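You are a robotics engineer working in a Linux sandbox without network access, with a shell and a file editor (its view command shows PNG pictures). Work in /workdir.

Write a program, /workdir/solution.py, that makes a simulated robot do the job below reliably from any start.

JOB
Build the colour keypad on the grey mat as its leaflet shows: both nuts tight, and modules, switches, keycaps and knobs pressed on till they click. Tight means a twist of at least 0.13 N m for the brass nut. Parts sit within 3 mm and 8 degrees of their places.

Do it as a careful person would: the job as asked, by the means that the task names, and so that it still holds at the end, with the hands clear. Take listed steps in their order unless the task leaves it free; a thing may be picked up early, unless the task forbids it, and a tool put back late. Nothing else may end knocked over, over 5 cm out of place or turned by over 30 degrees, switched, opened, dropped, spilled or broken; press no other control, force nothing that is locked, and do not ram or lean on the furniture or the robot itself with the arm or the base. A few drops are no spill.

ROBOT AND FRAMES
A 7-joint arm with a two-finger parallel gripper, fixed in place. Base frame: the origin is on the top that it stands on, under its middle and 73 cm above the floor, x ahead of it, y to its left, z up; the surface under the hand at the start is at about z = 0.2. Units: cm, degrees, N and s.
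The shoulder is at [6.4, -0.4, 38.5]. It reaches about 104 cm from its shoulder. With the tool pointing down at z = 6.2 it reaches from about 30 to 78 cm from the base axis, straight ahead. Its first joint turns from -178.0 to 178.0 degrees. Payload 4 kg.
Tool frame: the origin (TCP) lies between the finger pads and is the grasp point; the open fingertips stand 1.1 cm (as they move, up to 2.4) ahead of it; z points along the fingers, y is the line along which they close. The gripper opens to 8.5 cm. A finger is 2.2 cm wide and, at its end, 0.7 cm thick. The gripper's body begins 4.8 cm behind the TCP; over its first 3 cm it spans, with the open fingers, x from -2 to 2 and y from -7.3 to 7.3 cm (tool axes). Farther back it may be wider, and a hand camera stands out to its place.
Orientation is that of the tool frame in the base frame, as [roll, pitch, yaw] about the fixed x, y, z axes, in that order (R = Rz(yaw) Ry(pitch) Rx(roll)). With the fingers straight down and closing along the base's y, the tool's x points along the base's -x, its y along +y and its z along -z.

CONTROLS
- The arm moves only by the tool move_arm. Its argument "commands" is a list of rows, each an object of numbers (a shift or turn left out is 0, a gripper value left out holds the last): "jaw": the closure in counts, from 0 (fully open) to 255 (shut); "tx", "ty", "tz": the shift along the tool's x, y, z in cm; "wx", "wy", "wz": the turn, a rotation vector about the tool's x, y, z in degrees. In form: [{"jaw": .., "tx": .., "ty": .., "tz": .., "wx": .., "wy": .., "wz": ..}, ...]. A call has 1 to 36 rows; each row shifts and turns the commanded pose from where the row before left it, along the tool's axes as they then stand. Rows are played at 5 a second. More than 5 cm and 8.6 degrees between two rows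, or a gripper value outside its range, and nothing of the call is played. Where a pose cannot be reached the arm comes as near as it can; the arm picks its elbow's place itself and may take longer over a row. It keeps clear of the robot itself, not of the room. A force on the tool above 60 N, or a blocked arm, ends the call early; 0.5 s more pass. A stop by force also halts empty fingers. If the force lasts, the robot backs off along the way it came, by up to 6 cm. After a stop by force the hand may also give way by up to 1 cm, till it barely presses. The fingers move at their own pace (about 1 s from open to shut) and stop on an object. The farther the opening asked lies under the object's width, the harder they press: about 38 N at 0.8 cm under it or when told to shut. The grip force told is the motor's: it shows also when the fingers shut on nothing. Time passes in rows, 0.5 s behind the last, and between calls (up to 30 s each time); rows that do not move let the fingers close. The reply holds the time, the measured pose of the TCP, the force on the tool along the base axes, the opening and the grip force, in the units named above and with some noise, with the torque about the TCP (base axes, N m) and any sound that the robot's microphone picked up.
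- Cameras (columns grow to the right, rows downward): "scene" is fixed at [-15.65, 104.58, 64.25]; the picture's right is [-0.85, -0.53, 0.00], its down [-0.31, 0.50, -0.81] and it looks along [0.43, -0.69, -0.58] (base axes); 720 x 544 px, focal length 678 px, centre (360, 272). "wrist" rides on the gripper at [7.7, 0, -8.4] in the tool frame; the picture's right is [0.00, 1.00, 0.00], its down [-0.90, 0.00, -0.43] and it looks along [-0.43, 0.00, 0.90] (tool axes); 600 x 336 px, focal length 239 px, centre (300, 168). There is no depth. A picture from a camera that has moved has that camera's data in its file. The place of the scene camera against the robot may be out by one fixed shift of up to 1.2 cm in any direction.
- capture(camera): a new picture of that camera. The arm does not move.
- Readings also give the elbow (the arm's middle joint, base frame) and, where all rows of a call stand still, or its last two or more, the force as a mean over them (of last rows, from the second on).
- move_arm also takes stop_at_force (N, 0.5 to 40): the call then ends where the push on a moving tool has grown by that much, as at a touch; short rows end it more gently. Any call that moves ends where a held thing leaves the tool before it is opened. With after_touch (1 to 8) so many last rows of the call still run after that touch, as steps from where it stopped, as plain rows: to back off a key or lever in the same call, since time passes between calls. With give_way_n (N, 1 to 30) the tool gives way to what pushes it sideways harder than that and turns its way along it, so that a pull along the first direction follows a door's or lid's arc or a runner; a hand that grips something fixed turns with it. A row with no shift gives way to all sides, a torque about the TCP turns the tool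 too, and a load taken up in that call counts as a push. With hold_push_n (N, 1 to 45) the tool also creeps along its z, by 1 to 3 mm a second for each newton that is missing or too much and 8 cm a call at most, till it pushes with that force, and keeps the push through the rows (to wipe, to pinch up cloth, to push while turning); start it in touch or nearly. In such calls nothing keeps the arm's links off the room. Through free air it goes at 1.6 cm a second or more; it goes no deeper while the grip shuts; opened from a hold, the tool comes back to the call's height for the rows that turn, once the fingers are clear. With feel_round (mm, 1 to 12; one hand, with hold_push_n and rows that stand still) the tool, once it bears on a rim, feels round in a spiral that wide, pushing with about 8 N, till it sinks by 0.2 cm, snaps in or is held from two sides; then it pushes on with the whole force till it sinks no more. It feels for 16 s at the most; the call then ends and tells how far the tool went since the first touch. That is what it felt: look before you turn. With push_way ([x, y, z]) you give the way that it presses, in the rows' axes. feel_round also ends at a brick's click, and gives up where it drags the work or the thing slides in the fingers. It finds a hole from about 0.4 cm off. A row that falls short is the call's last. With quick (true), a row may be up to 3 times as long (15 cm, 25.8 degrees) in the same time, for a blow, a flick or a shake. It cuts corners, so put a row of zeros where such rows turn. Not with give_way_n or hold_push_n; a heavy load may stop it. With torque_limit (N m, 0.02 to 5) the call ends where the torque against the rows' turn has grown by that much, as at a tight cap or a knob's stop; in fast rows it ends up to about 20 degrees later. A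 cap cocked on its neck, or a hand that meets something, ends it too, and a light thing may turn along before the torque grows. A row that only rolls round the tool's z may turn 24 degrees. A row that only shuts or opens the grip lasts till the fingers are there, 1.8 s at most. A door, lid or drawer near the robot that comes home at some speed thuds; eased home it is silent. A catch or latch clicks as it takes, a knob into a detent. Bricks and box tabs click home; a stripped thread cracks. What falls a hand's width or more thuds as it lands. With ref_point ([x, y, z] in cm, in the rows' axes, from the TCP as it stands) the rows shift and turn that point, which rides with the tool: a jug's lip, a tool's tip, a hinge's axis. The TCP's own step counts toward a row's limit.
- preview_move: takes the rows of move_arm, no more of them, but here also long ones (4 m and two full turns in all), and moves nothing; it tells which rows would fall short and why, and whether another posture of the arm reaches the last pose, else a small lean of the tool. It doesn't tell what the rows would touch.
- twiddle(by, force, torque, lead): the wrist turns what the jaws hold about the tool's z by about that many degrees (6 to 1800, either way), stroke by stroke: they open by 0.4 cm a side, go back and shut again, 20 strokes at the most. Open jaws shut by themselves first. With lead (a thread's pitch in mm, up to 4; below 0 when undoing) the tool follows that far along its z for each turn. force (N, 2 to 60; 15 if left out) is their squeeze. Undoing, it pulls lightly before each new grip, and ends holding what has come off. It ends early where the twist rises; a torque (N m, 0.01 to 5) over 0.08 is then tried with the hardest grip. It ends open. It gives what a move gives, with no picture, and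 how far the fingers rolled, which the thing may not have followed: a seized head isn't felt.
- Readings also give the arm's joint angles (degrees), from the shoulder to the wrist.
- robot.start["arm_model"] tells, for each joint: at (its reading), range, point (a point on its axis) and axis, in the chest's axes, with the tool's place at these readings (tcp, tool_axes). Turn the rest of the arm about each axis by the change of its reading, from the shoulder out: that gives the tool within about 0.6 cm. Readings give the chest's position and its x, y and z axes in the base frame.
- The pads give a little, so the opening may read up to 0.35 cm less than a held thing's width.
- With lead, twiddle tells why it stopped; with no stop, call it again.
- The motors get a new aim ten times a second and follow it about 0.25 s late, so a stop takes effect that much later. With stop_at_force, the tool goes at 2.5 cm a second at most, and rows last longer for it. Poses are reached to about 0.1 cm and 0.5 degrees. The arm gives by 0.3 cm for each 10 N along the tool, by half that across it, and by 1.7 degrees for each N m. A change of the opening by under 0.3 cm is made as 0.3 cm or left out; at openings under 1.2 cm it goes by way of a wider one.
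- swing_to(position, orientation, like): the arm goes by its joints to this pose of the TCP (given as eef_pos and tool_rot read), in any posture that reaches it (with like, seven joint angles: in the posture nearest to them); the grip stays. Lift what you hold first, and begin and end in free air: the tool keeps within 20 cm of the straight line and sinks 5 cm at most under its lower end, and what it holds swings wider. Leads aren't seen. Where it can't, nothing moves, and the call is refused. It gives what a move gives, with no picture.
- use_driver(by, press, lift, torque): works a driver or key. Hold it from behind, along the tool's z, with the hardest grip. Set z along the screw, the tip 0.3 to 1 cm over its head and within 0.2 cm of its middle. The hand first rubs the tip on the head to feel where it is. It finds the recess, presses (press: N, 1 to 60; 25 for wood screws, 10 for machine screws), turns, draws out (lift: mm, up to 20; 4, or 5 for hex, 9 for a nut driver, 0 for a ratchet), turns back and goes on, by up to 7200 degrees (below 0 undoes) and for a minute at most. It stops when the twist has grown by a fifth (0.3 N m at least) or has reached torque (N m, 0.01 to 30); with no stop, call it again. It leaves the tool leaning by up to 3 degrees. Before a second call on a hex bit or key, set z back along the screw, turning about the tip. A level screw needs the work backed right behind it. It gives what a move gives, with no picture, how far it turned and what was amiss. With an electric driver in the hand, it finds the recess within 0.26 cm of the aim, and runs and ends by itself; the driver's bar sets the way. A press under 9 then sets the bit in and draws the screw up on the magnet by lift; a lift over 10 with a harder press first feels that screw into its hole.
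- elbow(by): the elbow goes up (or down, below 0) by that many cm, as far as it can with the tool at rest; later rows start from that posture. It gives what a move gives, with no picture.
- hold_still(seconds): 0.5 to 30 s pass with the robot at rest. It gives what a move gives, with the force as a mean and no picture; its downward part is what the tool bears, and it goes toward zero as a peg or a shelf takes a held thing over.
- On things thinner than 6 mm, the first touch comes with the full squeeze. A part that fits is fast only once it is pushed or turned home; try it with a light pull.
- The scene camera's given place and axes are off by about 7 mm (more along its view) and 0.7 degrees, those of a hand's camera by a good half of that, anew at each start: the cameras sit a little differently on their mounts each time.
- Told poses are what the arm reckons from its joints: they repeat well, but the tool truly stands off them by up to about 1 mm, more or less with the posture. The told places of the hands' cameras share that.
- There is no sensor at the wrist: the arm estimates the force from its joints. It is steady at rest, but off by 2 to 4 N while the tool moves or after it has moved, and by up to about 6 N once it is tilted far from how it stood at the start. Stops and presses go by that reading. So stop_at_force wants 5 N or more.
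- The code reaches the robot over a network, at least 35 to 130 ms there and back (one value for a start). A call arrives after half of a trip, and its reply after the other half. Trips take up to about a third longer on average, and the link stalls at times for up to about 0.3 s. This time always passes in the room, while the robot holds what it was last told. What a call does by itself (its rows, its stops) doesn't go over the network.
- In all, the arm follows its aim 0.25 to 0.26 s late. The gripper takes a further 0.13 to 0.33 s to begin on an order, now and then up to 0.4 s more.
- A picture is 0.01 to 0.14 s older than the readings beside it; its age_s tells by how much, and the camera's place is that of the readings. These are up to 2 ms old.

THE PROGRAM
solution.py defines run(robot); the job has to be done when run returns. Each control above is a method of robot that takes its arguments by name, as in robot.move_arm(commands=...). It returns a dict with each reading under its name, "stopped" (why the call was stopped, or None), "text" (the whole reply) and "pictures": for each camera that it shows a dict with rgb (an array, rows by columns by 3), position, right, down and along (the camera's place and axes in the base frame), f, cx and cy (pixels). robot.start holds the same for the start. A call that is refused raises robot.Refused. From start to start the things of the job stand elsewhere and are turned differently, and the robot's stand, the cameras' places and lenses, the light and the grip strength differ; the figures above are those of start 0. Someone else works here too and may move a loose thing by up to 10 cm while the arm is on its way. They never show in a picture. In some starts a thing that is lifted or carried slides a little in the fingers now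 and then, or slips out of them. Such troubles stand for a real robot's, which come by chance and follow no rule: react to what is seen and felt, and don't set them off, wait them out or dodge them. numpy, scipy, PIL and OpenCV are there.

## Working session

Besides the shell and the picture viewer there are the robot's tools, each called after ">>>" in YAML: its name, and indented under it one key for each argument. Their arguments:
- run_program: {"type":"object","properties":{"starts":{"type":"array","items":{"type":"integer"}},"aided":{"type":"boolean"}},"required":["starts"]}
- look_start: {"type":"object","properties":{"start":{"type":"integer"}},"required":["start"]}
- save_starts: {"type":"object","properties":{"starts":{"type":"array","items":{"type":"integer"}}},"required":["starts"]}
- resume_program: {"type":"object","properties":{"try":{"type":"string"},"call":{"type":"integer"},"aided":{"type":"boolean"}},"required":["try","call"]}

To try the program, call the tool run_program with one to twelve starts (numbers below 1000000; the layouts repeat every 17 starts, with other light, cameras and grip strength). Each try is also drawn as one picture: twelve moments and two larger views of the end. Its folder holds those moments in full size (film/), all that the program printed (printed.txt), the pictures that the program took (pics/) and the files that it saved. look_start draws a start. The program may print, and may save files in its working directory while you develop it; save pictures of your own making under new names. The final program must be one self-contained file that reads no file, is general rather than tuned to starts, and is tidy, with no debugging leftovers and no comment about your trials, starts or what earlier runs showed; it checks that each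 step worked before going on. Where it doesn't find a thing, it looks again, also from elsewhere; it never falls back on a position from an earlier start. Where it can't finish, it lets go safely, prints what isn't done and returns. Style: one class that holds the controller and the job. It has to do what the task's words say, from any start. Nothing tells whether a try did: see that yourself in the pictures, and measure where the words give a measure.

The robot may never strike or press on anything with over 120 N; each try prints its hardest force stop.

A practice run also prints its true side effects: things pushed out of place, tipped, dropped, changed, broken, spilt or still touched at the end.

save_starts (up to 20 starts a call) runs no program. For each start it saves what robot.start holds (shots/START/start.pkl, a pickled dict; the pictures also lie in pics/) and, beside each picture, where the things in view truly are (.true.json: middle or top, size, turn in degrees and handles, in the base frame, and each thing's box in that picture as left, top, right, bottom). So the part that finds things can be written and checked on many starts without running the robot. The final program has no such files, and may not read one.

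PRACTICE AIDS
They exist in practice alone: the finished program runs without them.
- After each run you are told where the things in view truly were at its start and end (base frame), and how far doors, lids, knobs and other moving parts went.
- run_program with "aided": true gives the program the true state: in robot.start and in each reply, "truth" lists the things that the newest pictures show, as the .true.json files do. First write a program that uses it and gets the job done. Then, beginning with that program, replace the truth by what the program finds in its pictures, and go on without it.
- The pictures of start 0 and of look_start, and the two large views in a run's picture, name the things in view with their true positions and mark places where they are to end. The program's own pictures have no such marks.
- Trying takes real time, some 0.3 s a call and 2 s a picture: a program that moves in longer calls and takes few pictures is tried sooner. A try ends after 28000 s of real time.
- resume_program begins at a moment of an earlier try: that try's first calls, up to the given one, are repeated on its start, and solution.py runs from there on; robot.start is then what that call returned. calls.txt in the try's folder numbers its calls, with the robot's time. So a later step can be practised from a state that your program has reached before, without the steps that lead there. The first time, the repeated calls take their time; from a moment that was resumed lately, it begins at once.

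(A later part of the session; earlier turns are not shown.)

```bash
cd /workdir && cat src/d_parts.py src/e_reach.py src/f_trouble.py src/g_controller.py
```

```text
def blobs(view, middle, within):
    """Places round a point where something small stands out from its surroundings, with its colour."""
    line = np.arange(-within - 3, within + 3, 1 / 6)
    grid = np.dstack([*np.meshgrid(line + middle[0], line + middle[1]), np.full((len(line),) * 2, 0.9)])
    image = sample(cv2.GaussianBlur(view.image, (0, 0), 0.6), project(view, grid))
    background = cv2.medianBlur(np.clip(image * 80 + 128, 0, 255).astype(np.uint8), 31) / 80 - 1.6
    excess = norm(image - background, axis=2)
    salience = cv2.GaussianBlur(excess / (excess + 0.25), (0, 0), 3.5)
    peaks = (salience == cv2.dilate(salience, np.ones((11, 11)))) & (salience > 0.25)
    peaks &= norm(grid[..., :2] - middle[:2], axis=2) < within
    weight = excess[..., None] ** 2
    colour = cv2.blur(image * weight, (7, 7)) / (cv2.blur(weight, (7, 7))[..., None] + 1e-9)
    seen = in_sight(view, grid[peaks])
    return [SimpleNamespace(point=point, colour=tint) for point, tint in zip(grid[peaks][seen], colour[peaks][seen])]


def locate(view, kind, poses, reach):
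    """The best fit of a small part near the given poses, which may be out by reach."""
    shape, trials = MODELS[kind], []
    for pose in poses:
        centre = carry(pose, (shape.low + shape.high) / 2)
        for edges in looks_of(view, shape, pose):
            pixels, score = best_shift(view, edges, int(reach * view.focal / norm(centre - view.camera[:3, 3])) + 1)
            trials.append((score, shift(*(unproject(view, project(view, centre) + pixels, centre[2]) - centre)) @ pose))
    if not trials:
        return None
    pose = refine([view], shape, max(trials, key=lambda trial: trial[0])[1], reaches=(2.5, 2, 1.5)).pose
    if in_sight(view, carry(pose, shape.point)).mean() < 0.8:
        return None
    return SimpleNamespace(kind=kind, pose=pose, score=likeness(view, shape, pose))


# ------------------------------------------------------------------------------------ arm and room

SHOULDER = np.array([6.0, 0.0, 38.5])
HAND_LENGTH = 30.95
STRETCH = (27.0, 72.0)
PEDESTAL = (frame(0, 3.5, 0), np.array([-12, -17.5, 6.0]), np.array([12, 17.5, 10.5]))
COLUMN = (np.eye(4), np.array([-10, -7, 0.0]), np.array([11, 7, 45.0]))
ROBOT_SOLIDS = [block("dark", 24, 35, 6, 10.5, 0, 3.5), drum("dark", 12, 0, 6), drum("dark", 9, 10, 45)]
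LEAFLET_FOOT, LEAFLET_SLOPE = 17.3, np.radians(60)
MAT_HALF = np.array([28.0, 16.0])
OTHER_KIT = ((np.array([-45, -14, 0]), np.array([-31.8, 8, 5.5])), (np.array([-90, -14, 0]), np.array([-39, 16, 15])))
HOVER = 6.3
JAW_OPENINGS = ((0.0, 0.48, 1.12, 1.84, 2.52, 3.52, 5.24, 6.84, 8.52), (255, 240, 220, 200, 180, 150, 100, 50, 0))


def upright(position, heading):
    """The tool pose with the fingers straight down and the camera's side toward the heading."""
    return frame(*position, heading) @ turn(x=180)


def heading_of(tool):
    return np.degrees(np.arctan2(tool[0, 1], -tool[1, 1]))


def wrist_of(tool):
    """The middle of the wrist, from the shoulder."""
    return tool[:3, 3] - HAND_LENGTH * tool[:3, 2] - SHOULDER


def bearing_of(tool):
    wrist = wrist_of(tool)
    return np.degrees(np.arctan2(wrist[1], wrist[0]))


def in_reach(tool):
    return STRETCH[0] <= norm(wrist_of(tool)) <= STRETCH[1]


def leaned(tool, pivot, axis, angle):
    return shift(*pivot) @ turn(*(axis * angle)) @ shift(*-np.asarray(pivot)) @ tool


def backed(tool, distance):
    return tool @ shift(z=-distance)


def nearest_on(way, pose):
    """The pose nearest to a given one on the straight pieces between some poses."""
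    def offset(other):
        step = inverse(pose) @ other
        return np.r_[step[:3, 3], rotation_vector(step) / 10]

    offsets = np.array([offset(other) for other in way])
    steps = np.diff(offsets, axis=0)
    shares = np.clip(-np.sum(offsets[:-1] * steps, 1) / np.maximum(np.sum(steps ** 2, 1), 1e-12), 0, 1)
    index = norm(offsets[:-1] + shares[:, None] * steps, axis=1).argmin()
    step = inverse(way[index]) @ way[index + 1]
    return way[index] @ shift(*(step[:3, 3] * shares[index])) @ turn(*(rotation_vector(step) * shares[index]))


def squared(grip):
    """A part's pose in the tool frame once the fingers have centred it and turned its faces flat against them."""
    across = np.sign(grip[1, 1]) * np.array([0.0, 1.0, 0.0])
    swing = np.cross(grip[:3, 1], across)
    middle = carry(grip, (0, 0, 0.7))
    swing = np.degrees(np.arcsin(min(norm(swing), 1))) * unit(swing)
    return shift(middle[0], 0, middle[2]) @ turn(*swing) @ shift(*-middle) @ grip


def strung(outlines, count):
    """Points strung evenly along the sides of some outlines."""
    return np.vstack([outline + share * (np.roll(outline, 1, 0) - outline)
                      for outline in outlines for share in np.arange(count) / count])


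@cache
def hand_points(opening):
    """Points on the outside of the fingers, the gripper, the camera and the wrist, in the tool frame."""
    tip, half = fingertip(opening), opening / 2
    fingers = [oblong(2.2, thick, tip - back, 0, side * (half + thick / 2))
               for side in (-1, 1) for back, thick in ((0, 0.7), (0.8, 0.75), (2.2, 1.3))]
    body = [oblong(3.2, 2.2, tip - 4.0, 0, side * (half + 1.1)) for side in (-1, 1)]
    body += [oblong(4, 2 * max(half + 3.1, 5.5), z) for z in (-4.0, -7.8)]
    body += [oblong(4, 4.5, z, 8.2) for z in (-7.5, -12)] + [oblong(4, 4.5, -13, -8)]
    body += [disc(4.8, z)[::2] for z in (-9, -15, -22, -30)]
    return np.vstack([strung(fingers, 5), strung(body, 2)])


@cache
def bulk_points(kind):
    """Points on the outside of a part, in its own frame."""
    outlines = [outline for body in PARTS[kind].bulk for outline in np.split(body.corners, 2)]
    return strung(outlines, 5 if kind in SMALL else 30)


def box_distance(points, pose, low, high):
    """The signed distance of each point from a box."""
    outside = np.abs(carry(inverse(pose), points) - (low + high) / 2) - (high - low) / 2
    return norm(outside.clip(0), axis=1) + outside.max(1).clip(max=0)


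class Trouble(Exception):
    """A step went wrong."""


class KeypadBuilder:
    """Drives the arm and builds the keypad."""

    def __init__(self, robot):
        self.robot = robot
        self.state = robot.start
        self.aim = self.tool()
        self.opening = self.state["grip_width"]
        nominal = heading_of(self.aim) - bearing_of(self.aim)
        self.roll = self.state["joint angles"][6] + wrap(nominal - self.state["joint angles"][6])
        self.mount = inverse(self.aim) @ told_camera(robot.start["pictures"]["wrist"])
        self.neutral = neutral_colour(robot.start["pictures"]["wrist"]["rgb"])
        self.mat = None
        self.things = []
        self.held = None

    # ---- moving

    def tool(self):
        pose = shift(*self.state["eef_pos"])
        pose[:3, :3] = Rotation.from_euler("xyz", self.state["tool_rot"], degrees=True).as_matrix()
        return pose

    def call(self, control, **arguments):
        self.state = getattr(self.robot, control)(**arguments)
        return self.state

    def rows_along(self, path):
        rows = []
        for start, end in zip([self.aim, *path], path):
            step = inverse(start) @ end
            rows.append(dict(zip(("tx", "ty", "tz", "wx", "wy", "wz"),
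                                 np.r_[step[:3, 3], rotation_vector(step)].tolist())))
        return rows

    def play(self, path, opening=None, **options):
        """Moves through a list of poses; tells whether it came to the end without a stop."""
        for first in range(0, len(path), 36):
            piece = path[first:first + 36]
            rows = self.rows_along(piece)
            if opening is not None:
                self.opening = opening
                rows[0]["jaw"] = float(np.interp(opening, *JAW_OPENINGS))
            self.call("move_arm", commands=rows, **options)
            stopped = bool(self.state["stopped"])
            way = [self.aim, *piece]
            for pose in piece + [self.tool()]:
                self.roll += wrap(heading_of(pose) - bearing_of(pose) - self.roll)
            if "hold_push_n" in options:
                self.aim = self.tool()
            elif stopped:
                self.aim = nearest_on(way, self.tool()) if "row's line" in self.state["text"] else self.tool()
            else:
                self.aim = piece[-1]
            if stopped:
                return False
        return True

    def align(self, goal, within=0.035, lever=1.0):
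        """Makes the last short way to a pose in free air, as exactly as the arm can; lever weighs the turn."""
        for _ in range(3):
            self.call("swing_to", position=goal[:3, 3].tolist(), like=list(self.state["joint angles"]),
                      orientation=Rotation.from_matrix(goal[:3, :3]).as_euler("xyz", degrees=True).tolist())
            self.aim = goal
            error = inverse(goal) @ self.tool()
            if norm(error[:2, 3]) + lever * abs(error[1, 0]) < within:
                break

    def roll_at(self, goal):
        """How far the wrist would stand rolled from its middle at a pose."""
        roll = wrap(heading_of(goal) - bearing_of(goal))
        other = roll - np.sign(roll) * 360
        return other if abs(other) < 190 and abs(other - self.roll) < abs(roll - self.roll) else roll

    def line(self, start, goal, stride=4.5, sweep=None):
        """Poses on the straight way between two poses; sweep is the turn about the vertical."""
        first, last = heading_of(start), heading_of(goal)
        sweep = wrap(last - first) if sweep is None else sweep
        lean = rotation_vector(inverse(turn(z=-first) @ start) @ turn(z=-last) @ goal)
        way = goal[:3, 3] - start[:3, 3]
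        count = int(max(1, np.ceil(norm(way) / stride), np.ceil((abs(sweep) + norm(lean)) / 8)))
        return [nudged(start, np.r_[way * share, 0, 0, sweep * share]) @ turn(*(lean * share))
                for share in np.arange(1, count + 1) / count]

    def glide(self, goal, opening=None, stride=4.5, rest=0, **options):
        return self.play(self.line(self.aim, goal, stride) + [goal] * rest, opening, **options)

    def route(self, goal, height):
        """Up to a height of the TCP, across within reach, and down to the goal."""
        def raised(pose):
            return shift(z=max(0.0, height - pose[2, 3])) @ pose
        sweep = self.roll_at(goal) - self.roll + wrap(bearing_of(goal) - bearing_of(self.aim))
        sweep += wrap(heading_of(goal) - heading_of(self.aim) - sweep)
        across = self.line(raised(self.aim), raised(goal), 4.0, sweep)
        for index, pose in enumerate(across[:-1]):
            wrist = wrist_of(pose)
            radius = np.sqrt(max(np.clip(norm(wrist), *STRETCH) ** 2 - wrist[2] ** 2, 0))
            across[index] = shift(*(unit(wrist[:2]) * radius - wrist[:2])) @ pose
        path = [self.aim]
        for pose in [raised(self.aim), *across, goal]:
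            if not np.allclose(pose, path[-1], atol=1e-4):
                path += self.line(path[-1], pose, 4.9)
        return path[1:]

    def travel(self, goal, opening=None, rest=2):
        """Goes to a pose by the lowest route that clears everything."""
        lowest = HOVER + fingertip(self.state["grip_width"] if opening is None else opening)
        routes = []
        for height in (lowest, lowest + 4, lowest + 9, lowest + 16):
            path = self.route(goal, height)
            room = min((self.room(pose, self.state["grip_width"]) for pose in path if pose[2, 3] > lowest - 0.01), default=9)
            routes.append((room, path))
            if room > 1.0:
                break
        if not self.play(max(routes, key=lambda entry: entry[0])[1] + [goal] * rest, opening):
            raise Trouble(f"the arm was stopped on its way: {self.state['stopped']}")

    def clearance(self, points, ignore=()):
        """The least distance from some points to the room and the things in it."""
        if self.mat is None:
            return np.inf
        on_mat = carry(inverse(self.mat), points)
        leaflet = (LEAFLET_FOOT - on_mat[:, 1]) * np.sin(LEAFLET_SLOPE) + on_mat[:, 2] * np.cos(LEAFLET_SLOPE)
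        boxes = [PEDESTAL, COLUMN] + [(self.mat, *box) for box in OTHER_KIT]
        low, high = points.min(0) - 4, points.max(0) + 4
        for thing in self.things:
            near = thing.kind not in SMALL or np.all((low < thing.pose[:3, 3]) & (thing.pose[:3, 3] < high))
            if near and not any(thing is other for other in ignore):
                boxes += [(thing.pose, *box) for box in PARTS[thing.kind].boxes]
        return min(leaflet.min(), *(box_distance(points, *box).min() for box in boxes))

    def room(self, tool, opening, ignore=()):
        """The clearance of the hand and what it holds."""
        points = hand_points(round(opening, 1))
        if self.held:
            points = np.vstack([points, carry(self.held.grip, bulk_points(self.held.kind))])
        return self.clearance(carry(tool, points), ignore)

    def floor_at(self, point):
        return MAT_TOP if np.all(np.abs(carry(inverse(self.mat), point)[:2]) < MAT_HALF) else 0.0

    # ---- looking

    def look(self):
        picture, tool = self.robot.capture(camera="wrist")["pictures"]["wrist"], self.tool()
        view = make_view(picture, tool @ self.mount, self.neutral)
        view.tool = tool
        view.blockers = [(tool, finger_solids(self.state["grip_width"]))]
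        return view

    def behind(self, view, things):
        """The view with what some things hide left out."""
        return SimpleNamespace(**{**vars(view), "blockers": view.blockers + [
            (thing.pose, PARTS[thing.kind].bulk) for thing in things]})

    def viewpoint(self, target, distance, heading, pitch=12.0):
        """A pose from which the camera looks down on a point, leaning only as far as it has to."""
        tool = upright((0, 0, 0), heading) @ turn(y=pitch)
        sight = self.mount[:3, 3] + distance * np.array([-np.sin(np.radians(12)), 0, np.cos(np.radians(12))])
        tool = shift(*(target - carry(tool, sight))) @ tool
        axis = np.cross(UP, unit(np.append(target[:2] - SHOULDER[:2], 0)))
        for angle in sorted(range(-44, 45, 4), key=abs):
            pose = leaned(tool, target, axis, angle)
            low = carry(pose, hand_points(round(self.opening, 1)))[:, 2].min()
            if in_reach(pose) and low > HOVER - 1 and self.room(pose, self.opening) > 1.5:
                return pose
        return None

    def look_at(self, target, distance, headings, pitch=12.0):
        for heading in headings:
            pose = self.viewpoint(np.asarray(target, float), distance, heading, pitch)
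            if pose is not None:
                self.travel(pose)
                return self.look()
        return None
```

```bash
cd /workdir && cat src/h_survey.py src/i_hand.py src/z_run.py
```

```text
    # ---- taking stock

    def take_mat(self, pose):
        """Keeps the mat's frame with its y toward the leaflet, which stands on the side away from the robot."""
        self.mat = pose if carry(inverse(pose), SHOULDER)[1] < 0 else pose @ turn(z=180)

    def views_of_the_table(self):
        """First the scene camera's picture, then pictures from high above, all round the robot."""
        picture = self.robot.start["pictures"]["scene"]
        yield [make_view(picture, told_camera(picture), neutral_colour(picture["rgb"]))]
        views = []
        for bearing in range(-100, 101, 40):
            self.travel(turn(z=bearing) @ upright((48, 0, 40), 0) @ turn(y=22))
            views.append(self.look())
        yield views

    def find_mat(self):
        for views in self.views_of_the_table():
            self.take_mat(scan(views, MODELS["mat"], MAT_TOP, (15, 0), 65, 1.5, range(180), True).pose)
            yaw = yaw_of(self.mat)
            view = self.look_at(carry(self.mat, (0, 4, 0)), 46, [yaw + 90])
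            if view:
                found = scan([view], MODELS["mat"], MAT_TOP, self.mat[:2, 3], 6, 2.5, yaw + np.arange(-5, 6), True)
                self.take_mat(refine([view], MODELS["mat"], found.pose).pose)
                if found.score > 0.15:
                    spots = project(view, carry(self.mat, MODELS["mat"].point * 0.8))
                    self.neutral = np.median(sample(cv2.blur(view.picture["rgb"], (5, 5)), spots[None])[0], axis=0)
                    return
            self.mat = None
        raise Trouble("the grey mat was not found")

    def survey(self, rows=(-18, -3.5, 11), columns=(-22, 0, 22)):
        heading, views = yaw_of(self.mat) + 90, []
        for index, across in enumerate(rows):
            for along in columns[::(-1) ** index]:
                views.append(self.look_at(carry(self.mat, (along, across, 0)), 23, [heading, heading + 180]))
        return [view for view in views if view]

    def search(self, views, kind, middle, within, heights):
        """The likeliest pose of a large part that lies at one of some heights, or None."""
        found = max((scan(views, OUTLINES[kind], z, middle, within, 3.5, range(0, PARTS[kind].period, 2))
                     for z in heights), key=lambda entry: entry.score)
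        return refine(views, MODELS[kind], found.pose).pose if found.score > PARTS[kind].chance else None

    def calibrate_camera(self, plate):
        """Finds how the wrist camera sits, from views of the plate; gives the plate's pose."""
        radial = np.degrees(np.arctan2(plate[1, 3], plate[0, 3] - SHOULDER[0]))
        views = [self.look_at(carry(plate, (along, 0, 0.3)), 18.5, [radial + heading], pitch)
                 for along, heading, pitch in ((-4, -100, 0), (-4, 0, 20), (4, 0, -12), (4, 100, 0))]
        views = [view for view in views if view]
        if len(views) < 3:
            return None
        rough = calibrate(views, self.mount, plate, 1.0)
        level = RACK_TOP if rough.plate[2, 3] > 0.7 else MAT_TOP
        fit = calibrate(views, rough.mount, shift(z=level - rough.plate[2, 3]) @ rough.plate, 1e-3)
        if fit.support < 0.4:
            return None
        self.mount = fit.mount
        return fit.plate

    def take_stock(self):
        self.find_mat()
        for _ in range(3):
            views = self.survey()
            plate = self.search(views, "plate", self.mat[:2, 3], 36, [RACK_TOP])
            if plate is not None and (plate := self.calibrate_camera(plate)) is not None:
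                break
        else:
            raise Trouble("the plate was not found")
        for view in views:
            view.camera = view.tool @ self.mount
        self.take_mat(refine(views, MODELS["mat"], self.mat, reaches=(12, 10, 8, 6, 4, 3, 2)).pose)
        self.things = [SimpleNamespace(kind="plate", pose=plate)]
        for kind, heights in (("board", [RACK_TOP, MAT_TOP]), ("base", [MAT_TOP]), ("rack", [MAT_TOP])):
            middle, within = (self.mat[:2, 3], 11) if kind == "rack" else (self.mat[:2, 3], 38)
            pose = self.search([self.behind(view, self.things) for view in views], kind, middle, within, heights)
            if pose is not None:
                self.things.append(SimpleNamespace(kind=kind, pose=pose))
        for view in views:
            self.note_parts(view, unproject(view, view.centre - (0, 40), 0), 24)

    def on_our_side(self, point):
        """Whether a point lies where this kit's parts can: not under the robot, the leaflet or the other kit."""
        along, across, _ = carry(inverse(self.mat), point)
        other_kit = along < -31 and across > -17
        return not other_kit and across < LEAFLET_FOOT and norm(point[:2]) > 13 and abs(along) < 45 and across > -36

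    def note_parts(self, view, middle, within):
        """Adds what a view shows of small parts round a point to the evidence for each of them."""
        view = self.behind(view, [thing for thing in self.things if thing.kind not in SMALL])
        view.blockers.append((np.eye(4), ROBOT_SOLIDS))
        marks = [mark for mark in blobs(view, middle, within + 1.5) if self.on_our_side(mark.point)]
        fits = []
        for mark in marks:
            for kind in SMALL:
                if norm(mark.colour[1:] - PARTS[kind].hue) < 0.42:
                    poses = [frame(*mark.point[:2], self.floor_at(mark.point), yaw)
                             for yaw in range(0, PARTS[kind].period, 10 if PARTS[kind].period > 15 else 15)]
                    fit = locate(view, kind, poses, PARTS[kind].width / 2.4)
                    if fit and fit.score > 0.2:
                        fits.append(fit)
        fits.sort(key=lambda fit: -fit.score)
        for fit in fits:
            fit.merit = max(fit.score - PARTS[fit.kind].chance, -0.03)
        for fit in fits:
            if any(other.kind not in KEYS and other.kind != fit.kind and apart(other.pose, fit.pose) < 1.7
                   and other.merit > (0 if fit.kind in KEYS else max(fit.merit, 0)) for other in fits):
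                fit.merit = -0.15
        kept = []
        for thing in self.things:
            if thing.kind in SMALL:
                same = [fit for fit in fits if fit.kind == thing.kind and apart(fit.pose, thing.pose) < 1.2]
                fits = [fit for fit in fits if not any(fit is other for other in same)]
                if same:
                    thing.merit += same[0].merit
                    thing.pose, thing.score = same[0].pose, same[0].score
                elif norm(thing.pose[:2, 3] - middle[:2]) < within and in_sight(
                        view, carry(thing.pose, oblong(2, 2, 0.9))).all():
                    if all(norm(mark.point[:2] - thing.pose[:2, 3]) > 1.7 for mark in marks):
                        continue
                    thing.merit, thing.score = thing.merit - 0.2, 0.0
            if thing.kind not in SMALL or thing.merit > 0:
                kept.append(thing)
        for fit in fits:
            if fit.merit > 0 and not any(
                    fit.kind == thing.kind and apart(fit.pose, thing.pose) < 1.2 for thing in kept):
                kept.append(fit)
        self.things = kept

    # ---- picking up and putting down

    def namesakes(self, thing):
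        """A thing and every other guess at what lies in its place."""
        return [other for other in self.things if other is thing
                or thing.kind in SMALL and other.kind in SMALL and apart(other.pose, thing.pose) < 1.5]

    def grasp_options(self, thing):
        """Ways to take a thing, the handiest first."""
        entry, options = PARTS[thing.kind], []
        small = thing.kind in SMALL
        for spin in range(0, 360, min(entry.period, 180)):
            pose = thing.pose @ turn(z=spin)
            heading = np.degrees(np.arctan2(-pose[0, 1], pose[1, 1]))
            for along in [0] if small else np.arange(-10, 10.1, 0.5):
                centre = carry(pose, (along, 0, entry.grip + 0.5))
                straight = upright(centre + UP * (fingertip(entry.width) - 0.5), heading)
                for lean in range(-36, 37, 6):
                    tool = leaned(straight, centre, straight[:3, 1], lean)
                    lowest = carry(tool, oblong(2.2, entry.width, fingertip(entry.width)))[:, 2].min()
                    tool = tool @ shift(z=min(0, lowest - self.floor_at(centre) - 0.05) / -tool[2, 2])
                    if in_reach(tool) and in_reach(backed(tool, 5)):
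                        roll = self.roll_at(tool)
                        cost = 0.5 * abs(lean) + 8 * bool(lean) + 2 * abs(along) + abs(roll) / 60
                        options += [SimpleNamespace(tool=tool, opening=min(entry.width + 2 * gap, 8.5), spin=spin,
                                                    lean=lean, along=along, cost=cost + extra)
                                    for gap, extra in ((0.7, 0), (0.35, 3))]
        return sorted(options, key=lambda option: option.cost)

    def plan_grasp(self, thing):
        """The handiest way to take a thing that keeps the hand clear of the others, or None."""
        ignore, best = self.namesakes(thing), None
        for option in self.grasp_options(thing)[:400]:
            option.room = min(self.room(backed(option.tool, back), option.opening, ignore) - 0.1 * back
                              for back in (0, 1.2, 2.5, 5))
            if option.room > 0.25:
                return option
            if option.room > (best.room if best else -0.1):
                best = option
        return best

    def approach(self, tool, opening=None):
        """Goes to where the fingertips wait over a pose, and looks."""
        tips = carry(tool, (0, 0, fingertip(self.opening if opening is None else opening)))
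        self.travel(backed(tool, max(HOVER - tips[2], 2.0) / -tool[2, 2]), opening)
        return self.look()

    def close_in(self, goal, force=9.0):
        """Goes straight to a pose, feeling for anything in the way; tells whether it got there."""
        return self.glide(goal, stride=0.5, rest=1, stop_at_force=force)

    def set_opening(self, opening):
        self.play([self.aim], opening)

    def check_place(self, thing, view):
        """Corrects a thing's pose by a view; tells whether it is still there."""
        if thing.kind in SMALL:
            self.note_parts(view, thing.pose[:3, 3], 6.5)
            return any(thing is other for other in self.things) and thing.score > PARTS[thing.kind].chance - 0.08
        fit = refine([view], MODELS[thing.kind], thing.pose, reaches=(6, 4, 3, 2, 1.5, 1.5))
        if fit.support > 0.35:
            thing.pose = fit.pose
            self.note_parts(view, thing.pose[:3, 3], 9)
        return fit.support > 0.35

    def pick_up(self, thing):
        """Takes a thing and lifts it clear; gives the grasp used, or None if the thing was not as expected."""
        entry = PARTS[thing.kind]
        for _ in range(3):
            plan = self.plan_grasp(thing)
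            if plan is None:
                raise Trouble(f"there is no room to take the {thing.kind}")
            before = thing.pose
            if not self.check_place(thing, self.approach(plan.tool, plan.opening)):
                return None
            turned = wrap(yaw_of(thing.pose) - yaw_of(before), entry.period)
            thing.pose = thing.pose @ turn(z=yaw_of(before) + (turned if entry.period > 15 else 0) - yaw_of(thing.pose))
            plan.tool = thing.pose @ inverse(before) @ plan.tool
            room = min(self.room(backed(plan.tool, back), plan.opening, self.namesakes(thing)) for back in (0, 2))
            if apart(thing.pose, before) < 0.8 and abs(yaw_of(inverse(before) @ thing.pose)) < 8 \
                    and room > min(plan.room, 0.25) - 0.15:
                break
        else:
            return None
        above = self.aim
        self.glide(backed(plan.tool, 2.2))
        arrived = self.close_in(plan.tool)
        if arrived:
            self.set_opening(0.0 if entry.width < 2.5 else entry.width - 1.5)
        if not arrived or abs(self.state["grip_width"] - entry.width + 0.1) > 0.4:
            self.set_opening(plan.opening)
            self.glide(above)
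            return None
        pose = thing.pose @ turn(z=plan.spin if entry.period < 180 else 0)
        thing.grip = squared(inverse(self.tool()) @ pose)
        gone = self.namesakes(thing)
        self.things = [other for other in self.things if not any(other is one for one in gone)]
        self.held = thing
        self.glide(backed(self.aim, norm(above[:3, 3] - self.aim[:3, 3])), stride=1.5)
        return plan


def run(robot):
    KeypadBuilder(robot).build()
```

```bash
cd /workdir && cat exp2.py && echo ------- && cat exp3.py && echo ------ && cat exp6.py && echo ----- && cat devrec.py dbg.py data.py show.py
```

```text
import sys,os; sys.path.insert(0,'/workdir')
from dbg import *
from devrec import Rec
def inhand(b,r,view,doubt):
    h=b.held; p=view.tool@h.grip
    f=refine([view],MODELS[h.kind],p,doubt,axes=view.tool[:3,:3]); g=inverse(view.tool)@f.pose
    r.P('inhand',h.kind,round(f.support,2),round(likeness(view,MODELS[h.kind],f.pose),2),'d',g[:3,3]-h.grip[:3,3],rotation_vector(g@inverse(h.grip)))
    return g
def err(b,goal):
    t=b.tool(); return np.r_[t[:3,3]-goal[:3,3],rotation_vector(t@inverse(goal))]
def save(b,r,tag,n0=0):
    pickle.dump({k:v for k,v in vars(b).items() if k not in('robot','state')},open(f'st_{n0+r.n}.pkl','wb')); r.P('SAVED',tag,n0+r.n)
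def best(b,k): return max((t for t in b.things if t.kind==k),key=lambda t:getattr(t,'merit',0))
def stack(b,r):
    b.take_stock(); r.P([(t.kind,pp(t.pose)) for t in b.things])
    base=best(b,'base'); hd=yaw_of(base.pose)
    V=[b.look_at(carry(base.pose,(x,0,1)),17,[hd-90,hd+90],0) for x in (-5,5)]
    f=max((refine(V,MODELS['base'],base.pose@shift(x)) for x in (-.8,-.4,0,.4,.8)),key=lambda f:f.support); base.pose=refine(V,MODELS['base'],f.pose).pose; r.P('base',f.support,pp(base.pose))
    K=base.pose if abs(wrap(hd-yaw_of(best(b,'board').pose)))<90 else base.pose@turn(z=180)
    for kind,z,rel in (('board',1.6,.1),('plate',2.2,.3)):
        t=best(b,kind); plan=b.pick_up(t); r.P('picked',kind,plan and (plan.along,plan.lean,plan.room))
        goal=K@shift(z=z)@inverse(t.grip); V=[]
        for y in (-8,8):
            b.travel(shift(z=5)@goal@shift(0,y)); v=b.look(); g=inhand(b,r,v,(.5,.1,.2,1,3,1))
            V.append(b.behind(v,[SimpleNamespace(kind=kind,pose=v.tool@g)]))
            m,h=('base',0) if kind=='board' else ('board',1.6)
            f=refine(V[-1:],MODELS[m],K@shift(z=h)); r.P('under',round(f.support,2),pp(inverse(K)@f.pose))
        f=refine(V,MODELS[m],K@shift(z=h)); r.P('under both',round(f.support,2),pp(inverse(K)@f.pose))
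        t.grip=g; goal=f.pose@shift(z=z-h)@inverse(t.grip); top=(3.3 if kind=='board' else 3.9)-z+.3
        b.travel(shift(z=top)@goal); b.align(shift(z=top)@goal,.05,10); r.P('err',err(b,goal)); b.b_goal=goal; b.K=K; save(b,r,'over '+kind)
        ok=b.glide(shift(z=rel)@goal,stride=.15,rest=2,stop_at_force=6); r.P('ok',ok,'err',err(b,goal)); b.look()
        if not ok:
            b.play([b.aim]*5,hold_push_n=8,feel_round=2); r.P(b.state['text'][-400:],err(b,goal))
            if err(b,goal)[2]>.5: raise Trouble('not on')
        b.set_opening(7.2); b.held=None; b.glide(shift(z=5)@b.aim,rest=2); v=b.look()
        f=refine([v],MODELS[kind],K@shift(z=z),FREE); r.P('placed',f.support,pp(inverse(K)@f.pose))
    b.K=refine([v],MODELS['plate'],K@shift(z=2.2)).pose@shift(z=-2.2)
    b.things=[t for t in b.things if t.kind!='base']+[SimpleNamespace(kind='keypad',pose=b.K)]
    save(b,r,'stacked')
def over(b,r,kind,x,y,z,top,spins=(90,-90),doubt=(.3,.02,.1,.5,3,.5)):
    t=best(b,kind); plan=b.pick_up(t); r.P('picked',kind,plan and (plan.lean,plan.room))
    if plan is None: raise Trouble('no pick')
    opts=[(frame(x,y,z,a)) for a in range(0,360,PARTS[kind].period)]
    opts=[s for s in opts if abs((s@inverse(t.grip))[1,1])>.98]
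    seat=min(opts,key=lambda s:abs(b.roll_at(b.K@s@inverse(t.grip))))
    b.travel(shift(z=3)@b.K@seat@inverse(t.grip)); v=b.look(); inhand(b,r,v,doubt)
    f=refine([b.behind(v,[SimpleNamespace(kind=kind,pose=v.tool@t.grip)])],MODELS['plate'],b.K@shift(z=2.2)); r.P('keypad',f.support,pp(inverse(b.K)@f.pose))
    goal=f.pose@shift(z=-2.2)@seat@inverse(t.grip); b.b_goal=goal
    b.glide(shift(z=top+.3)@goal); b.align(shift(z=top+.3)@goal); r.P('err',err(b,goal)); save(b,r,'over '+kind,getattr(b,'n0',0))
    return goal
def run(robot):
    r=Rec(robot); b=KeypadBuilder(r)
    try:
        stack(b,r)
        goal=over(b,r,'nut',STUDS[0],0,2.5,.8)
        ok=b.glide(goal,stride=.06,rest=2,stop_at_force=5); r.P('ok',ok,'err',err(b,goal)); b.look()
        for i in range(4):
            b.play([b.aim@turn(z=8*k) for k in range(1,6)],hold_push_n=5); r.P('err',err(b,goal))
        b.look()
        for i in range(2):
            o=b.call('twiddle',by=360,force=15,torque=.17,lead=2.0); r.P(o['text'][-200:]); r.P('err',err(b,goal)); b.look()
    except Trouble as e: print('trouble',e)
-------
import sys,os; sys.path.insert(0,'/workdir')
from exp2 import *
def resume(robot,run,n):
    r=Rec(robot); b=KeypadBuilder.__new__(KeypadBuilder); b.robot=r; b.state=r.start
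    vars(b).update(pickle.load(open(f'/workdir/runs/{run}/st_{n}.pkl','rb'))); r.n=n
    return r,b
def run(robot):
    r,b=resume(robot,'011_start4',45); K=b.K
    try:
        b.glide(shift(z=.1)@b.b_goal,stride=.15,rest=2,stop_at_force=6)
        b.set_opening(7.2); b.held=None; b.glide(shift(z=5)@b.aim,rest=2); v=b.look()
        B=refine([v],MODELS['board'],K@shift(z=1.6)).pose
        kind,z,rel='plate',2.2,.55; PARTS['plate'].grip=-.6
        t=best(b,kind); plan=b.pick_up(t)
        goal=B@shift(z=.6)@inverse(t.grip)
        b.travel(shift(z=3)@goal); v=b.look(); t.grip=inhand(b,r,v,(.5,.1,.2,1,3,1))
        goal=B@shift(z=.6)@inverse(t.grip); top=3.9-z+.3
        b.glide(shift(z=top)@goal); b.align(shift(z=top)@goal,.05,10); r.P('err',err(b,goal)); b.b_goal=goal; save(b,r,'over '+kind)
        ok=b.glide(shift(z=rel)@goal,stride=.15,rest=2,stop_at_force=6); r.P('ok',ok,'err',err(b,goal)); b.look()
        if not ok:
            b.play([b.aim]*5,hold_push_n=8,feel_round=2); r.P(b.state['text'][-400:],err(b,goal))
            if err(b,goal)[2]>.5: raise Trouble('not on')
        b.set_opening(7.2); b.held=None; b.glide(shift(z=5)@b.aim,rest=2); v=b.look()
        f=refine([v],MODELS[kind],K@shift(z=z),FREE); r.P('placed',f.support,pp(inverse(K)@f.pose))
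        b.K=refine([v],MODELS['plate'],K@shift(z=2.2)).pose@shift(z=-2.2)
        b.things=[t for t in b.things if t.kind!='base']+[SimpleNamespace(kind='keypad',pose=b.K)]
        save(b,r,'stacked')
        goal=over(b,r,'nut',STUDS[0],0,2.5,.8)
        ok=b.glide(goal,stride=.06,rest=2,stop_at_force=5); r.P('ok',ok,'err',err(b,goal)); b.look()
        def kp():
            v=b.look(); f=refine([v],MODELS['plate'],b.K@shift(z=2.2),reaches=(8,6,4,3,2,2,1.5)); r.P('keypad',round(f.support,2),pp(inverse(b.K)@f.pose),[(t['centre'],t['yaw'],t['foot_top_z']) for t in r.truth if 'nut' in t['name']][:1])
        def spin(by,**kw):
            n=int(np.ceil(abs(by)/23)); start=goal@shift(z=(inverse(goal)@b.aim)[2,3])@turn(z=yaw_of(inverse(goal)@b.aim))
            return b.play([start@turn(z=by*k/n) for k in range(1,n+1)],**kw)
        b.play([b.aim]*3,hold_push_n=6); r.P('err',err(b,goal))
        for i in range(8):
            by=b.roll+150
            ok=spin(by,hold_push_n=4,torque_limit=.2); r.P('STROKE',round(by),ok,'err',err(b,goal),b.state["joints allow a turn about the tool's z of"]); kp()
            if not ok: r.P(b.state['text'][-300:]); break
            b.set_opening(2.9); spin(b.roll-150); b.set_opening(0)
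        o=b.call('twiddle',by=360,force=15,torque=.17,lead=1.0); r.P('err',err(b,goal),o['text'][-300:]); kp()
        b.aim=b.tool(); b.held=None; b.glide(shift(z=4)@b.aim)
        for kind,x,y,z,top in (('screen',-4.1,0,1.95,.7),('switch',-.8,1.55,2.0,.5),('red',-.8,1.55,3.0,.65),('knob',7.9,1.55,2.7,1.2)):
            goal=over(b,r,kind,x,y,z,top)
            ok=b.glide(shift(z=-.1)@goal,stride=.06,rest=2,stop_at_force=5); r.P('ok',ok,'err',err(b,goal)); b.look()
            for F in (8,14,20,28):
                b.play([b.aim]*5,hold_push_n=F); r.P('err',err(b,goal))
            b.look(); b.play([b.aim]*5,hold_push_n=2); r.P('err',err(b,goal))
            b.set_opening(PARTS[kind].width+.7); b.held=None; b.glide(shift(z=4)@b.aim,rest=2); b.look()
            r.P([(t['name'],t['centre'],t['foot_top_z']) for t in r.truth if t['centre'][2]>2.5])
    except Trouble as e: print('trouble',e)
------
import sys,os; sys.path.insert(0,'/workdir')
from exp2 import *
def resume(robot,run,n):
    r=Rec(robot); b=KeypadBuilder.__new__(KeypadBuilder); b.robot=r; b.state=r.start
    vars(b).update(pickle.load(open(f'/workdir/runs/{run}/st_{n}.pkl','rb'))); r.n=n
    return r,b
def run(robot):
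    r,b=resume(robot,'011_start4',45); K=b.K
    try:
        b.glide(shift(z=.1)@b.b_goal,stride=.15,rest=2,stop_at_force=6)
        b.set_opening(7.2); b.held=None; b.glide(shift(z=5)@b.aim,rest=2); v=b.look()
        B=refine([v],MODELS['board'],K@shift(z=1.6)).pose
        kind,z,rel='plate',2.2,.55; PARTS['plate'].grip=-.6
        t=best(b,kind); plan=b.pick_up(t)
        goal=B@shift(z=.6)@inverse(t.grip)
        b.travel(shift(z=3)@goal); v=b.look(); t.grip=inhand(b,r,v,(.5,.1,.2,1,3,1))
        goal=B@shift(z=.6)@inverse(t.grip); top=3.9-z+.3
        b.glide(shift(z=top)@goal); b.align(shift(z=top)@goal,.05,10); r.P('err',err(b,goal)); b.b_goal=goal; save(b,r,'over '+kind)
        ok=b.glide(shift(z=rel)@goal,stride=.15,rest=2,stop_at_force=6); r.P('ok',ok,'err',err(b,goal)); b.look()
        if not ok:
            b.play([b.aim]*5,hold_push_n=8,feel_round=2); r.P(b.state['text'][-400:],err(b,goal))
            if err(b,goal)[2]>.5: raise Trouble('not on')
        b.set_opening(7.2); b.held=None; b.glide(shift(z=5)@b.aim,rest=2); v=b.look()
        f=refine([v],MODELS[kind],K@shift(z=z),FREE); r.P('placed',f.support,pp(inverse(K)@f.pose))
        b.K=refine([v],MODELS['plate'],K@shift(z=2.2)).pose@shift(z=-2.2)
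        b.things=[t for t in b.things if t.kind!='base']+[SimpleNamespace(kind='keypad',pose=b.K)]
        save(b,r,'stacked')
        goal=over(b,r,'nut',STUDS[0],0,2.5,.8)
        ok=b.glide(goal,stride=.06,rest=2,stop_at_force=5); r.P('ok',ok,'err',err(b,goal)); b.look()
        def kp():
            v=b.look(); f=refine([v],MODELS['plate'],b.K@shift(z=2.2),reaches=(8,6,4,3,2,2,1.5)); r.P('keypad',round(f.support,2),pp(inverse(b.K)@f.pose),[(t['centre'],t['yaw'],t['foot_top_z']) for t in r.truth if 'nut' in t['name']][:1])
        b.play([b.aim]*3,hold_push_n=6); r.P('err',err(b,goal))
        b.play([b.aim@turn(z=20*k) for k in range(1,4)],hold_push_n=5); r.P('err',err(b,goal))
        for i in range(5):
            o=b.call('twiddle',by=900,force=15,torque=.05,lead=.7); r.P('err',err(b,goal)); kp()
            if o['stopped']: break
        for T in (.09,.11,.13,.15,.17,.19,.22,.25,.3,.4):
            o=b.call('twiddle',by=40,force=15,torque=T,lead=.7); kp()
        b.aim=b.tool(); b.held=None; b.glide(shift(z=4)@b.aim,rest=2); kp()
    except Trouble as e: print('trouble',e)
-----
import pickle,time,numpy as np,sys,cv2
SKIP=('stopped','text','time','eef_pos','tool_rot','contact_force','wrist_torque','grip_width','gripper_force','joint angles','elbow',"joints allow a turn about the tool's z of",'chest position','chest axes','truth','pictures','arm_model')
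class Rec:
    def __init__(s,r):
        s.r=r; s.start=r.start; s.Refused=r.Refused; s.f=open('log.txt','w'); s.pk=open('rec.pkl','wb'); s.n=0; s.t0=time.time(); s.truth=r.start.get('truth')
        pickle.dump(('start',{},r.start),s.pk)
    def P(s,*a): print(*a,file=s.f,flush=True)
    def __getattr__(s,name):
        fn=getattr(s.r,name)
        def call(**kw):
            o=fn(**kw); s.n+=1
            if o.get('truth'): s.truth=o['truth']
            q=dict(o); q['pictures']={c:{**{k:v for k,v in p.items() if k!='rgb'},'png':cv2.imencode('.png',p['rgb'])[1]} for c,p in o.get('pictures',{}).items()}
            pickle.dump((name,kw,q),s.pk); s.pk.flush()
            a={k:(round(v,2) if isinstance(v,float) else v) for k,v in kw.items() if k not in('commands','position','like','orientation')}
            if 'eef_pos' in o:
                s.P(f"#{s.n} {name[:4]}{len(kw.get('commands',''))}",a or '',o['eef_pos'],o['tool_rot'],'F',o['contact_force'],'Tz',o['wrist_torque'][2],'w',o['grip_width'],o['gripper_force'],(o['stopped'] or '')[:150].replace('the force on the tool changed by as much as was asked; the commanded pose now lies on the row','TOUCH').replace("'s line, as far along as the tool got",''),{k:v for k,v in o.items() if k not in SKIP and k!='mean force' and not k.startswith('stopped')} or '','j',[round(j) for j in o['joint angles']],f"t{o['time']} r{time.time()-s.t0:.0f}")
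            else: s.P(f'#{s.n} {name}',o['text'] if name!='capture' else '')
            return o
        return call
def load(run):
    import cv2,glob
    f=open(run+'/rec.pkl','rb'); out=[]
    while True:
        try: out.append(pickle.load(f))
        except EOFError: break
    files={c:sorted(glob.glob(f'{run}/pics/*_{c}.png'),key=lambda s:int(s.split('/')[-1].split('_')[0]))[1:] for c in ('wrist','scene')}
    for i,(n,kw,o) in enumerate(out):
        if n=='capture':
            for c,p in o['pictures'].items():
                if 'png' in p: p['rgb']=cv2.imdecode(p['png'],1)
                else: p['rgb']=cv2.imread(files[c].pop(0))[:,:,::-1].copy()
    return out
from full import *
import pickle,json,time
np.set_printoptions(precision=2,suppress=True,linewidth=200)
def gam(a,g=.65): return (255*(a/255.)**g).astype(np.uint8)
def overlay(view,items,k=2,crop=None,g=.65):
    im=cv2.resize(gam(view.picture['rgb'],g),None,fx=k,fy=k,interpolation=cv2.INTER_CUBIC)
    for it in items:
        n,pose=it[:2]; e=visible_edges(view,MODELS[n] if isinstance(n,str) else n,pose)
        for p,nn in zip(e.pixel*k-.5,e.normal):
            t=np.array([-nn[1],nn[0]])*k*.6
            cv2.line(im,tuple(np.round((p-t)*16).astype(int).tolist()),tuple(np.round((p+t)*16).astype(int).tolist()),(255,0,255),1,cv2.LINE_AA,4)
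        if len(it)>2 and len(e.pixel): cv2.putText(im,it[2],tuple(int(a) for a in e.pixel.min(0)*k),0,.45,(255,255,0),1)
    if crop is not None:
        u,v,w,h=crop; im=cv2.getRectSubPix(im,(w*k,h*k),(float(u*k),float(v*k)))
    return im
def tile(ims,n,name='v/a.png'):
    ims=list(ims)+[np.zeros_like(ims[0])]*(-len(ims)%n)
    cv2.imwrite('/workdir/'+name,np.vstack([np.hstack(ims[k:k+n]) for k in range(0,len(ims),n)])[:,:,::-1])
def pp(p): return f'({p[0,3]:.2f},{p[1,3]:.2f},{p[2,3]:.2f} y{yaw_of(p):.1f} t{tilt_of(p):.1f})'
from dbg import *
from devrec import load
def survey_data(run):
    L=load('runs/'+run); S=pickle.load(open(f'runs/{run}/state.pkl','rb')); st=L[0][2]
    tool=shift(*st['eef_pos']); tool[:3,:3]=Rotation.from_euler('xyz',st['tool_rot'],degrees=True).as_matrix()
    told=inverse(tool)@told_camera(st['pictures']['wrist']); V=[]
    for n,kw,o in L:
        if n=='capture' and 'wrist' in o['pictures']:
            p=o['pictures']['wrist']; t=told_camera(p)@inverse(told)
            v=make_view(p,t@S['mount'],S['neutral']); v.tool=t; v.blockers=[(t,finger_solids(8.5))]; V.append(v)
    S['V']=V; S['start']=st
    return S
RUNS={0:'006_start0',2:'006_start2',4:'007_start4',6:'007_start6',7:'007_start7',8:'007_start8',9:'007_start9',**{k:f'008_start{k}' for k in (1,3,5,10,11,12,13,14,15,16)}}
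def truth(k):
    return json.load(open(f'shots/{k}/pics/000_scene.true.json'))['things']
def ortho(V,mat,z,scale=14,u=(-38,42),v=(-32,19)):
    X,Y=np.meshgrid(np.arange(*u,1/scale),np.arange(v[1],v[0],-1/scale))
    G=carry(mat,np.dstack([X,Y,np.full_like(X,z-.2)])); acc=0;W=0
    for w in V:
        seen=in_sight(w,G.reshape(-1,3)).reshape(X.shape)
        ray=unit(G-w.camera[:3,3]); wt=seen*ray[...,2]**24/norm(G-w.camera[:3,3],axis=2)**2
        acc=acc+wt[...,None]*sample(w.picture['rgb'].astype(np.float32),project(w,G)); W=W+wt
    return (acc/np.maximum(W,1e-20)[...,None]).astype(np.uint8)
from data import *
import sys
L=load('runs/'+sys.argv[1]); a=sys.argv[2:]
if len(a)==1 and '-' in a[0]:
    lo,hi=map(int,a[0].split('-')); I=[i for i in range(lo,min(hi+1,len(L))) if L[i][0]=='capture']
else: I=list(map(int,a))
ims=[]
for i in I:
    im=gam(L[i][2]['pictures']['wrist']['rgb']).copy(); cv2.putText(im,str(i),(3,18),0,.7,(255,255,0),2); ims.append(im)
tile(ims,3 if len(ims)>4 else 2)
```

```bash
cd /workdir && cat exp4.py; echo -----; cat exp5.py; echo ----; cat t_stock.py; echo ----; cat t_lay.py; ls runs | tail -40; ls runs/017_start4
```

```text
import sys,os; sys.path.insert(0,'/workdir')
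from exp3 import *
def kp(b,r):
    v=b.look(); f=refine([v],MODELS['plate'],b.K@shift(z=2.2),reaches=(8,6,4,3,2,2,1.5)); r.P('keypad',round(f.support,2),pp(inverse(b.K)@f.pose),[(t['centre'],t['yaw'],t['foot_top_z']) for t in r.truth if 'nut' in t['name']][:1])
def run(robot):
    r,b=resume(robot,'013_start4',78); r.n=88; goal=b.b_goal; b.aim=b.tool()
    for i in range(6):
        o=b.call('twiddle',by=360,force=15,torque=.17,lead=1.0); r.P('err',err(b,goal)); kp(b,r)
        if o['stopped']: r.P(o['text'][-500:]); break
-----
import sys,os; sys.path.insert(0,'/workdir')
from exp2 import *
def resume(robot,run,n):
    r=Rec(robot); b=KeypadBuilder.__new__(KeypadBuilder); b.robot=r; b.state=r.start
    vars(b).update(pickle.load(open(f'/workdir/runs/{run}/st_{n}.pkl','rb'))); r.n=n
    return r,b
def run(robot):
    r,b=resume(robot,'011_start4',45); K=b.K
    try:
        b.glide(shift(z=.1)@b.b_goal,stride=.15,rest=2,stop_at_force=6)
        b.set_opening(7.2); b.held=None; b.glide(shift(z=5)@b.aim,rest=2); v=b.look()
        B=refine([v],MODELS['board'],K@shift(z=1.6)).pose
        kind,z,rel='plate',2.2,.55; PARTS['plate'].grip=-.6
        t=best(b,kind); plan=b.pick_up(t)
        goal=B@shift(z=.6)@inverse(t.grip)
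        b.travel(shift(z=3)@goal); v=b.look(); t.grip=inhand(b,r,v,(.5,.1,.2,1,3,1))
        goal=B@shift(z=.6)@inverse(t.grip); top=3.9-z+.3
        b.glide(shift(z=top)@goal); b.align(shift(z=top)@goal,.05,10); r.P('err',err(b,goal)); b.b_goal=goal; save(b,r,'over '+kind)
        ok=b.glide(shift(z=rel)@goal,stride=.15,rest=2,stop_at_force=6); r.P('ok',ok,'err',err(b,goal)); b.look()
        if not ok:
            b.play([b.aim]*5,hold_push_n=8,feel_round=2); r.P(b.state['text'][-400:],err(b,goal))
            if err(b,goal)[2]>.5: raise Trouble('not on')
        b.set_opening(7.2); b.held=None; b.glide(shift(z=5)@b.aim,rest=2); v=b.look()
        f=refine([v],MODELS[kind],K@shift(z=z),FREE); r.P('placed',f.support,pp(inverse(K)@f.pose))
        b.K=refine([v],MODELS['plate'],K@shift(z=2.2)).pose@shift(z=-2.2)
        b.things=[t for t in b.things if t.kind!='base']+[SimpleNamespace(kind='keypad',pose=b.K)]
        save(b,r,'stacked')
        goal=over(b,r,'nut',STUDS[0],0,2.5,.8)
        ok=b.glide(goal,stride=.06,rest=2,stop_at_force=5); r.P('ok',ok,'err',err(b,goal)); b.look()
        def kp():
            v=b.look(); f=refine([v],MODELS['plate'],b.K@shift(z=2.2),reaches=(8,6,4,3,2,2,1.5)); r.P('keypad',round(f.support,2),pp(inverse(b.K)@f.pose),[(t['centre'],t['yaw'],t['foot_top_z']) for t in r.truth if 'nut' in t['name']][:1])
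        b.play([b.aim]*3,hold_push_n=6); r.P('err',err(b,goal))
        b.play([b.aim@turn(z=20*k) for k in range(1,4)],hold_push_n=5); r.P('err',err(b,goal))
        for i in range(5):
            o=b.call('twiddle',by=1800 if i==0 else 360,force=15,torque=.17,lead=.7); r.P('err',err(b,goal),o['text'][-300:]); kp()
            if o['stopped']: break
        o=b.call('twiddle',by=60,force=15,torque=.17,lead=.7); r.P('err',err(b,goal),o['text'][-300:]); kp()
        b.aim=b.tool(); b.set_opening(0); b.play([b.aim]*5,hold_push_n=15); b.call('hold_still',seconds=1); r.P(b.state['wrist_torque'])
        for i in range(8):
            b.play([b.aim@turn(z=1.5)]*3); r.P(b.state['wrist_torque']); kp()
        b.set_opening(3); b.held=None; b.glide(shift(z=4)@b.aim,rest=2); kp()
    except Trouble as e: print('trouble',e)
----
from data import *
import sys
class Fake:
    def __init__(s,st): s.start=st
for k in map(int,sys.argv[1:]):
    S=survey_data(RUNS[k]); V=S['V'][1:10]; b=KeypadBuilder(Fake(S['start'])); b.mat=S['mat']; b.mount=S['mount']; T=truth(k)
    b.things=[SimpleNamespace(kind='plate',pose=S['plate'])]; out=[]
    for kind, heights in (("board", [RACK_TOP, MAT_TOP]), ("base", [MAT_TOP]), ("rack", [MAT_TOP])):
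        W=[b.behind(v,b.things) for v in V]
        f=max((scan(W,OUTLINES[kind],z,b.mat[:2,3],11 if kind=='rack' else 38,3.5,range(0,PARTS[kind].period,2)) for z in heights),key=lambda e:e.score)
        r=refine(W,MODELS[kind],f.pose); b.things.append(SimpleNamespace(kind=kind,pose=r.pose))
        out.append(f"{kind} {f.score:.2f} {r.support:.2f} "+(pp(inverse(b.mat)@r.pose) if kind=='rack' else f"{norm(r.pose[:2,3]-T[kind=='board']['centre'][:2]):.1f}"))
    pickle.dump(b.things,open(f'runs/{RUNS[k]}/large.pkl','wb'))
    for v in V: b.note_parts(v,unproject(v,v.centre-(0,40),0),24)
    print(k,' | '.join(out))
    print('   ',' '.join(kind+':'+','.join(f'{t.merit*10:.0f}' for t in sorted((t for t in b.things if t.kind==kind),key=lambda t:-t.merit)) for kind in SMALL))
----
from data import *
lab=pickle.load(open('labels.pkl','rb'))
ims=[]
for k in range(17):
    S=pickle.load(open(f'runs/{RUNS[k]}/state.pkl','rb')); T=pickle.load(open(f'runs/{RUNS[k]}/large.pkl','rb')); M=S['mat']
    tr=truth(k); g={t.kind:t.pose for t in T}
    B=frame(*tr[0]['centre'][:2],0,tr[0]['yaw']); L=inverse(M)@B
    c=carry(L,oblong(25,7,0)); r=norm(carry(B,[(x,0,0) for x in STUDS])[:,:2]-SHOULDER[:2],axis=1)
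    print(k,'base u,v,yaw %.1f %.1f %.0f'%(L[0,3],L[1,3],wrap(yaw_of(L),180)),'tilt',tr[0]['tilt'],'off mat by %.1f'%(np.abs(c[:,:2])-MAT_HALF).max(),'r',r.round(0),'| board',pp(inverse(M)@g['board']),'r%.0f'%norm(g['board'][:2,3]-SHOULDER[:2]),'| plate',pp(inverse(M)@g['plate']),'r%.0f'%norm(g['plate'][:2,3]-SHOULDER[:2]))
    if k in (1,2,3,6,10,11,12,13,14,15,16,8):
        D=survey_data(RUNS[k]); im=gam(ortho(D['V'][1:10],M,.8,7)).copy()
        for R in (27,72):
            P=carry(inverse(M),np.c_[6+R*np.cos(np.linspace(0,6.3,200)),R*np.sin(np.linspace(0,6.3,200)),np.zeros(200)])
            cv2.polylines(im,[np.c_[(P[:,0]+38)*7,(19-P[:,1])*7].astype(np.int32)],0,(255,0,0))
        cv2.putText(im,str(k),(5,25),0,.9,(255,255,0),2); ims.append(im)
tile(ims,3)
002_start0
003_start0
004_start13
005_start3
006_start0
006_start2
007_start1
007_start10
007_start11
007_start12
007_start14
007_start3
007_start4
007_start5
007_start6
007_start7
007_start8
007_start9
008_start1
008_start10
008_start11
008_start12
008_start13
008_start14
008_start15
008_start16
008_start3
008_start5
009_start4
010_start0
011_start4
012_start4
013_start4
014_start4
015_start4
016_start4
017_start4
calls.txt
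film
film.png
log.txt
pics
printed.txt
rec.pkl
solution.py
st_60.pkl
```

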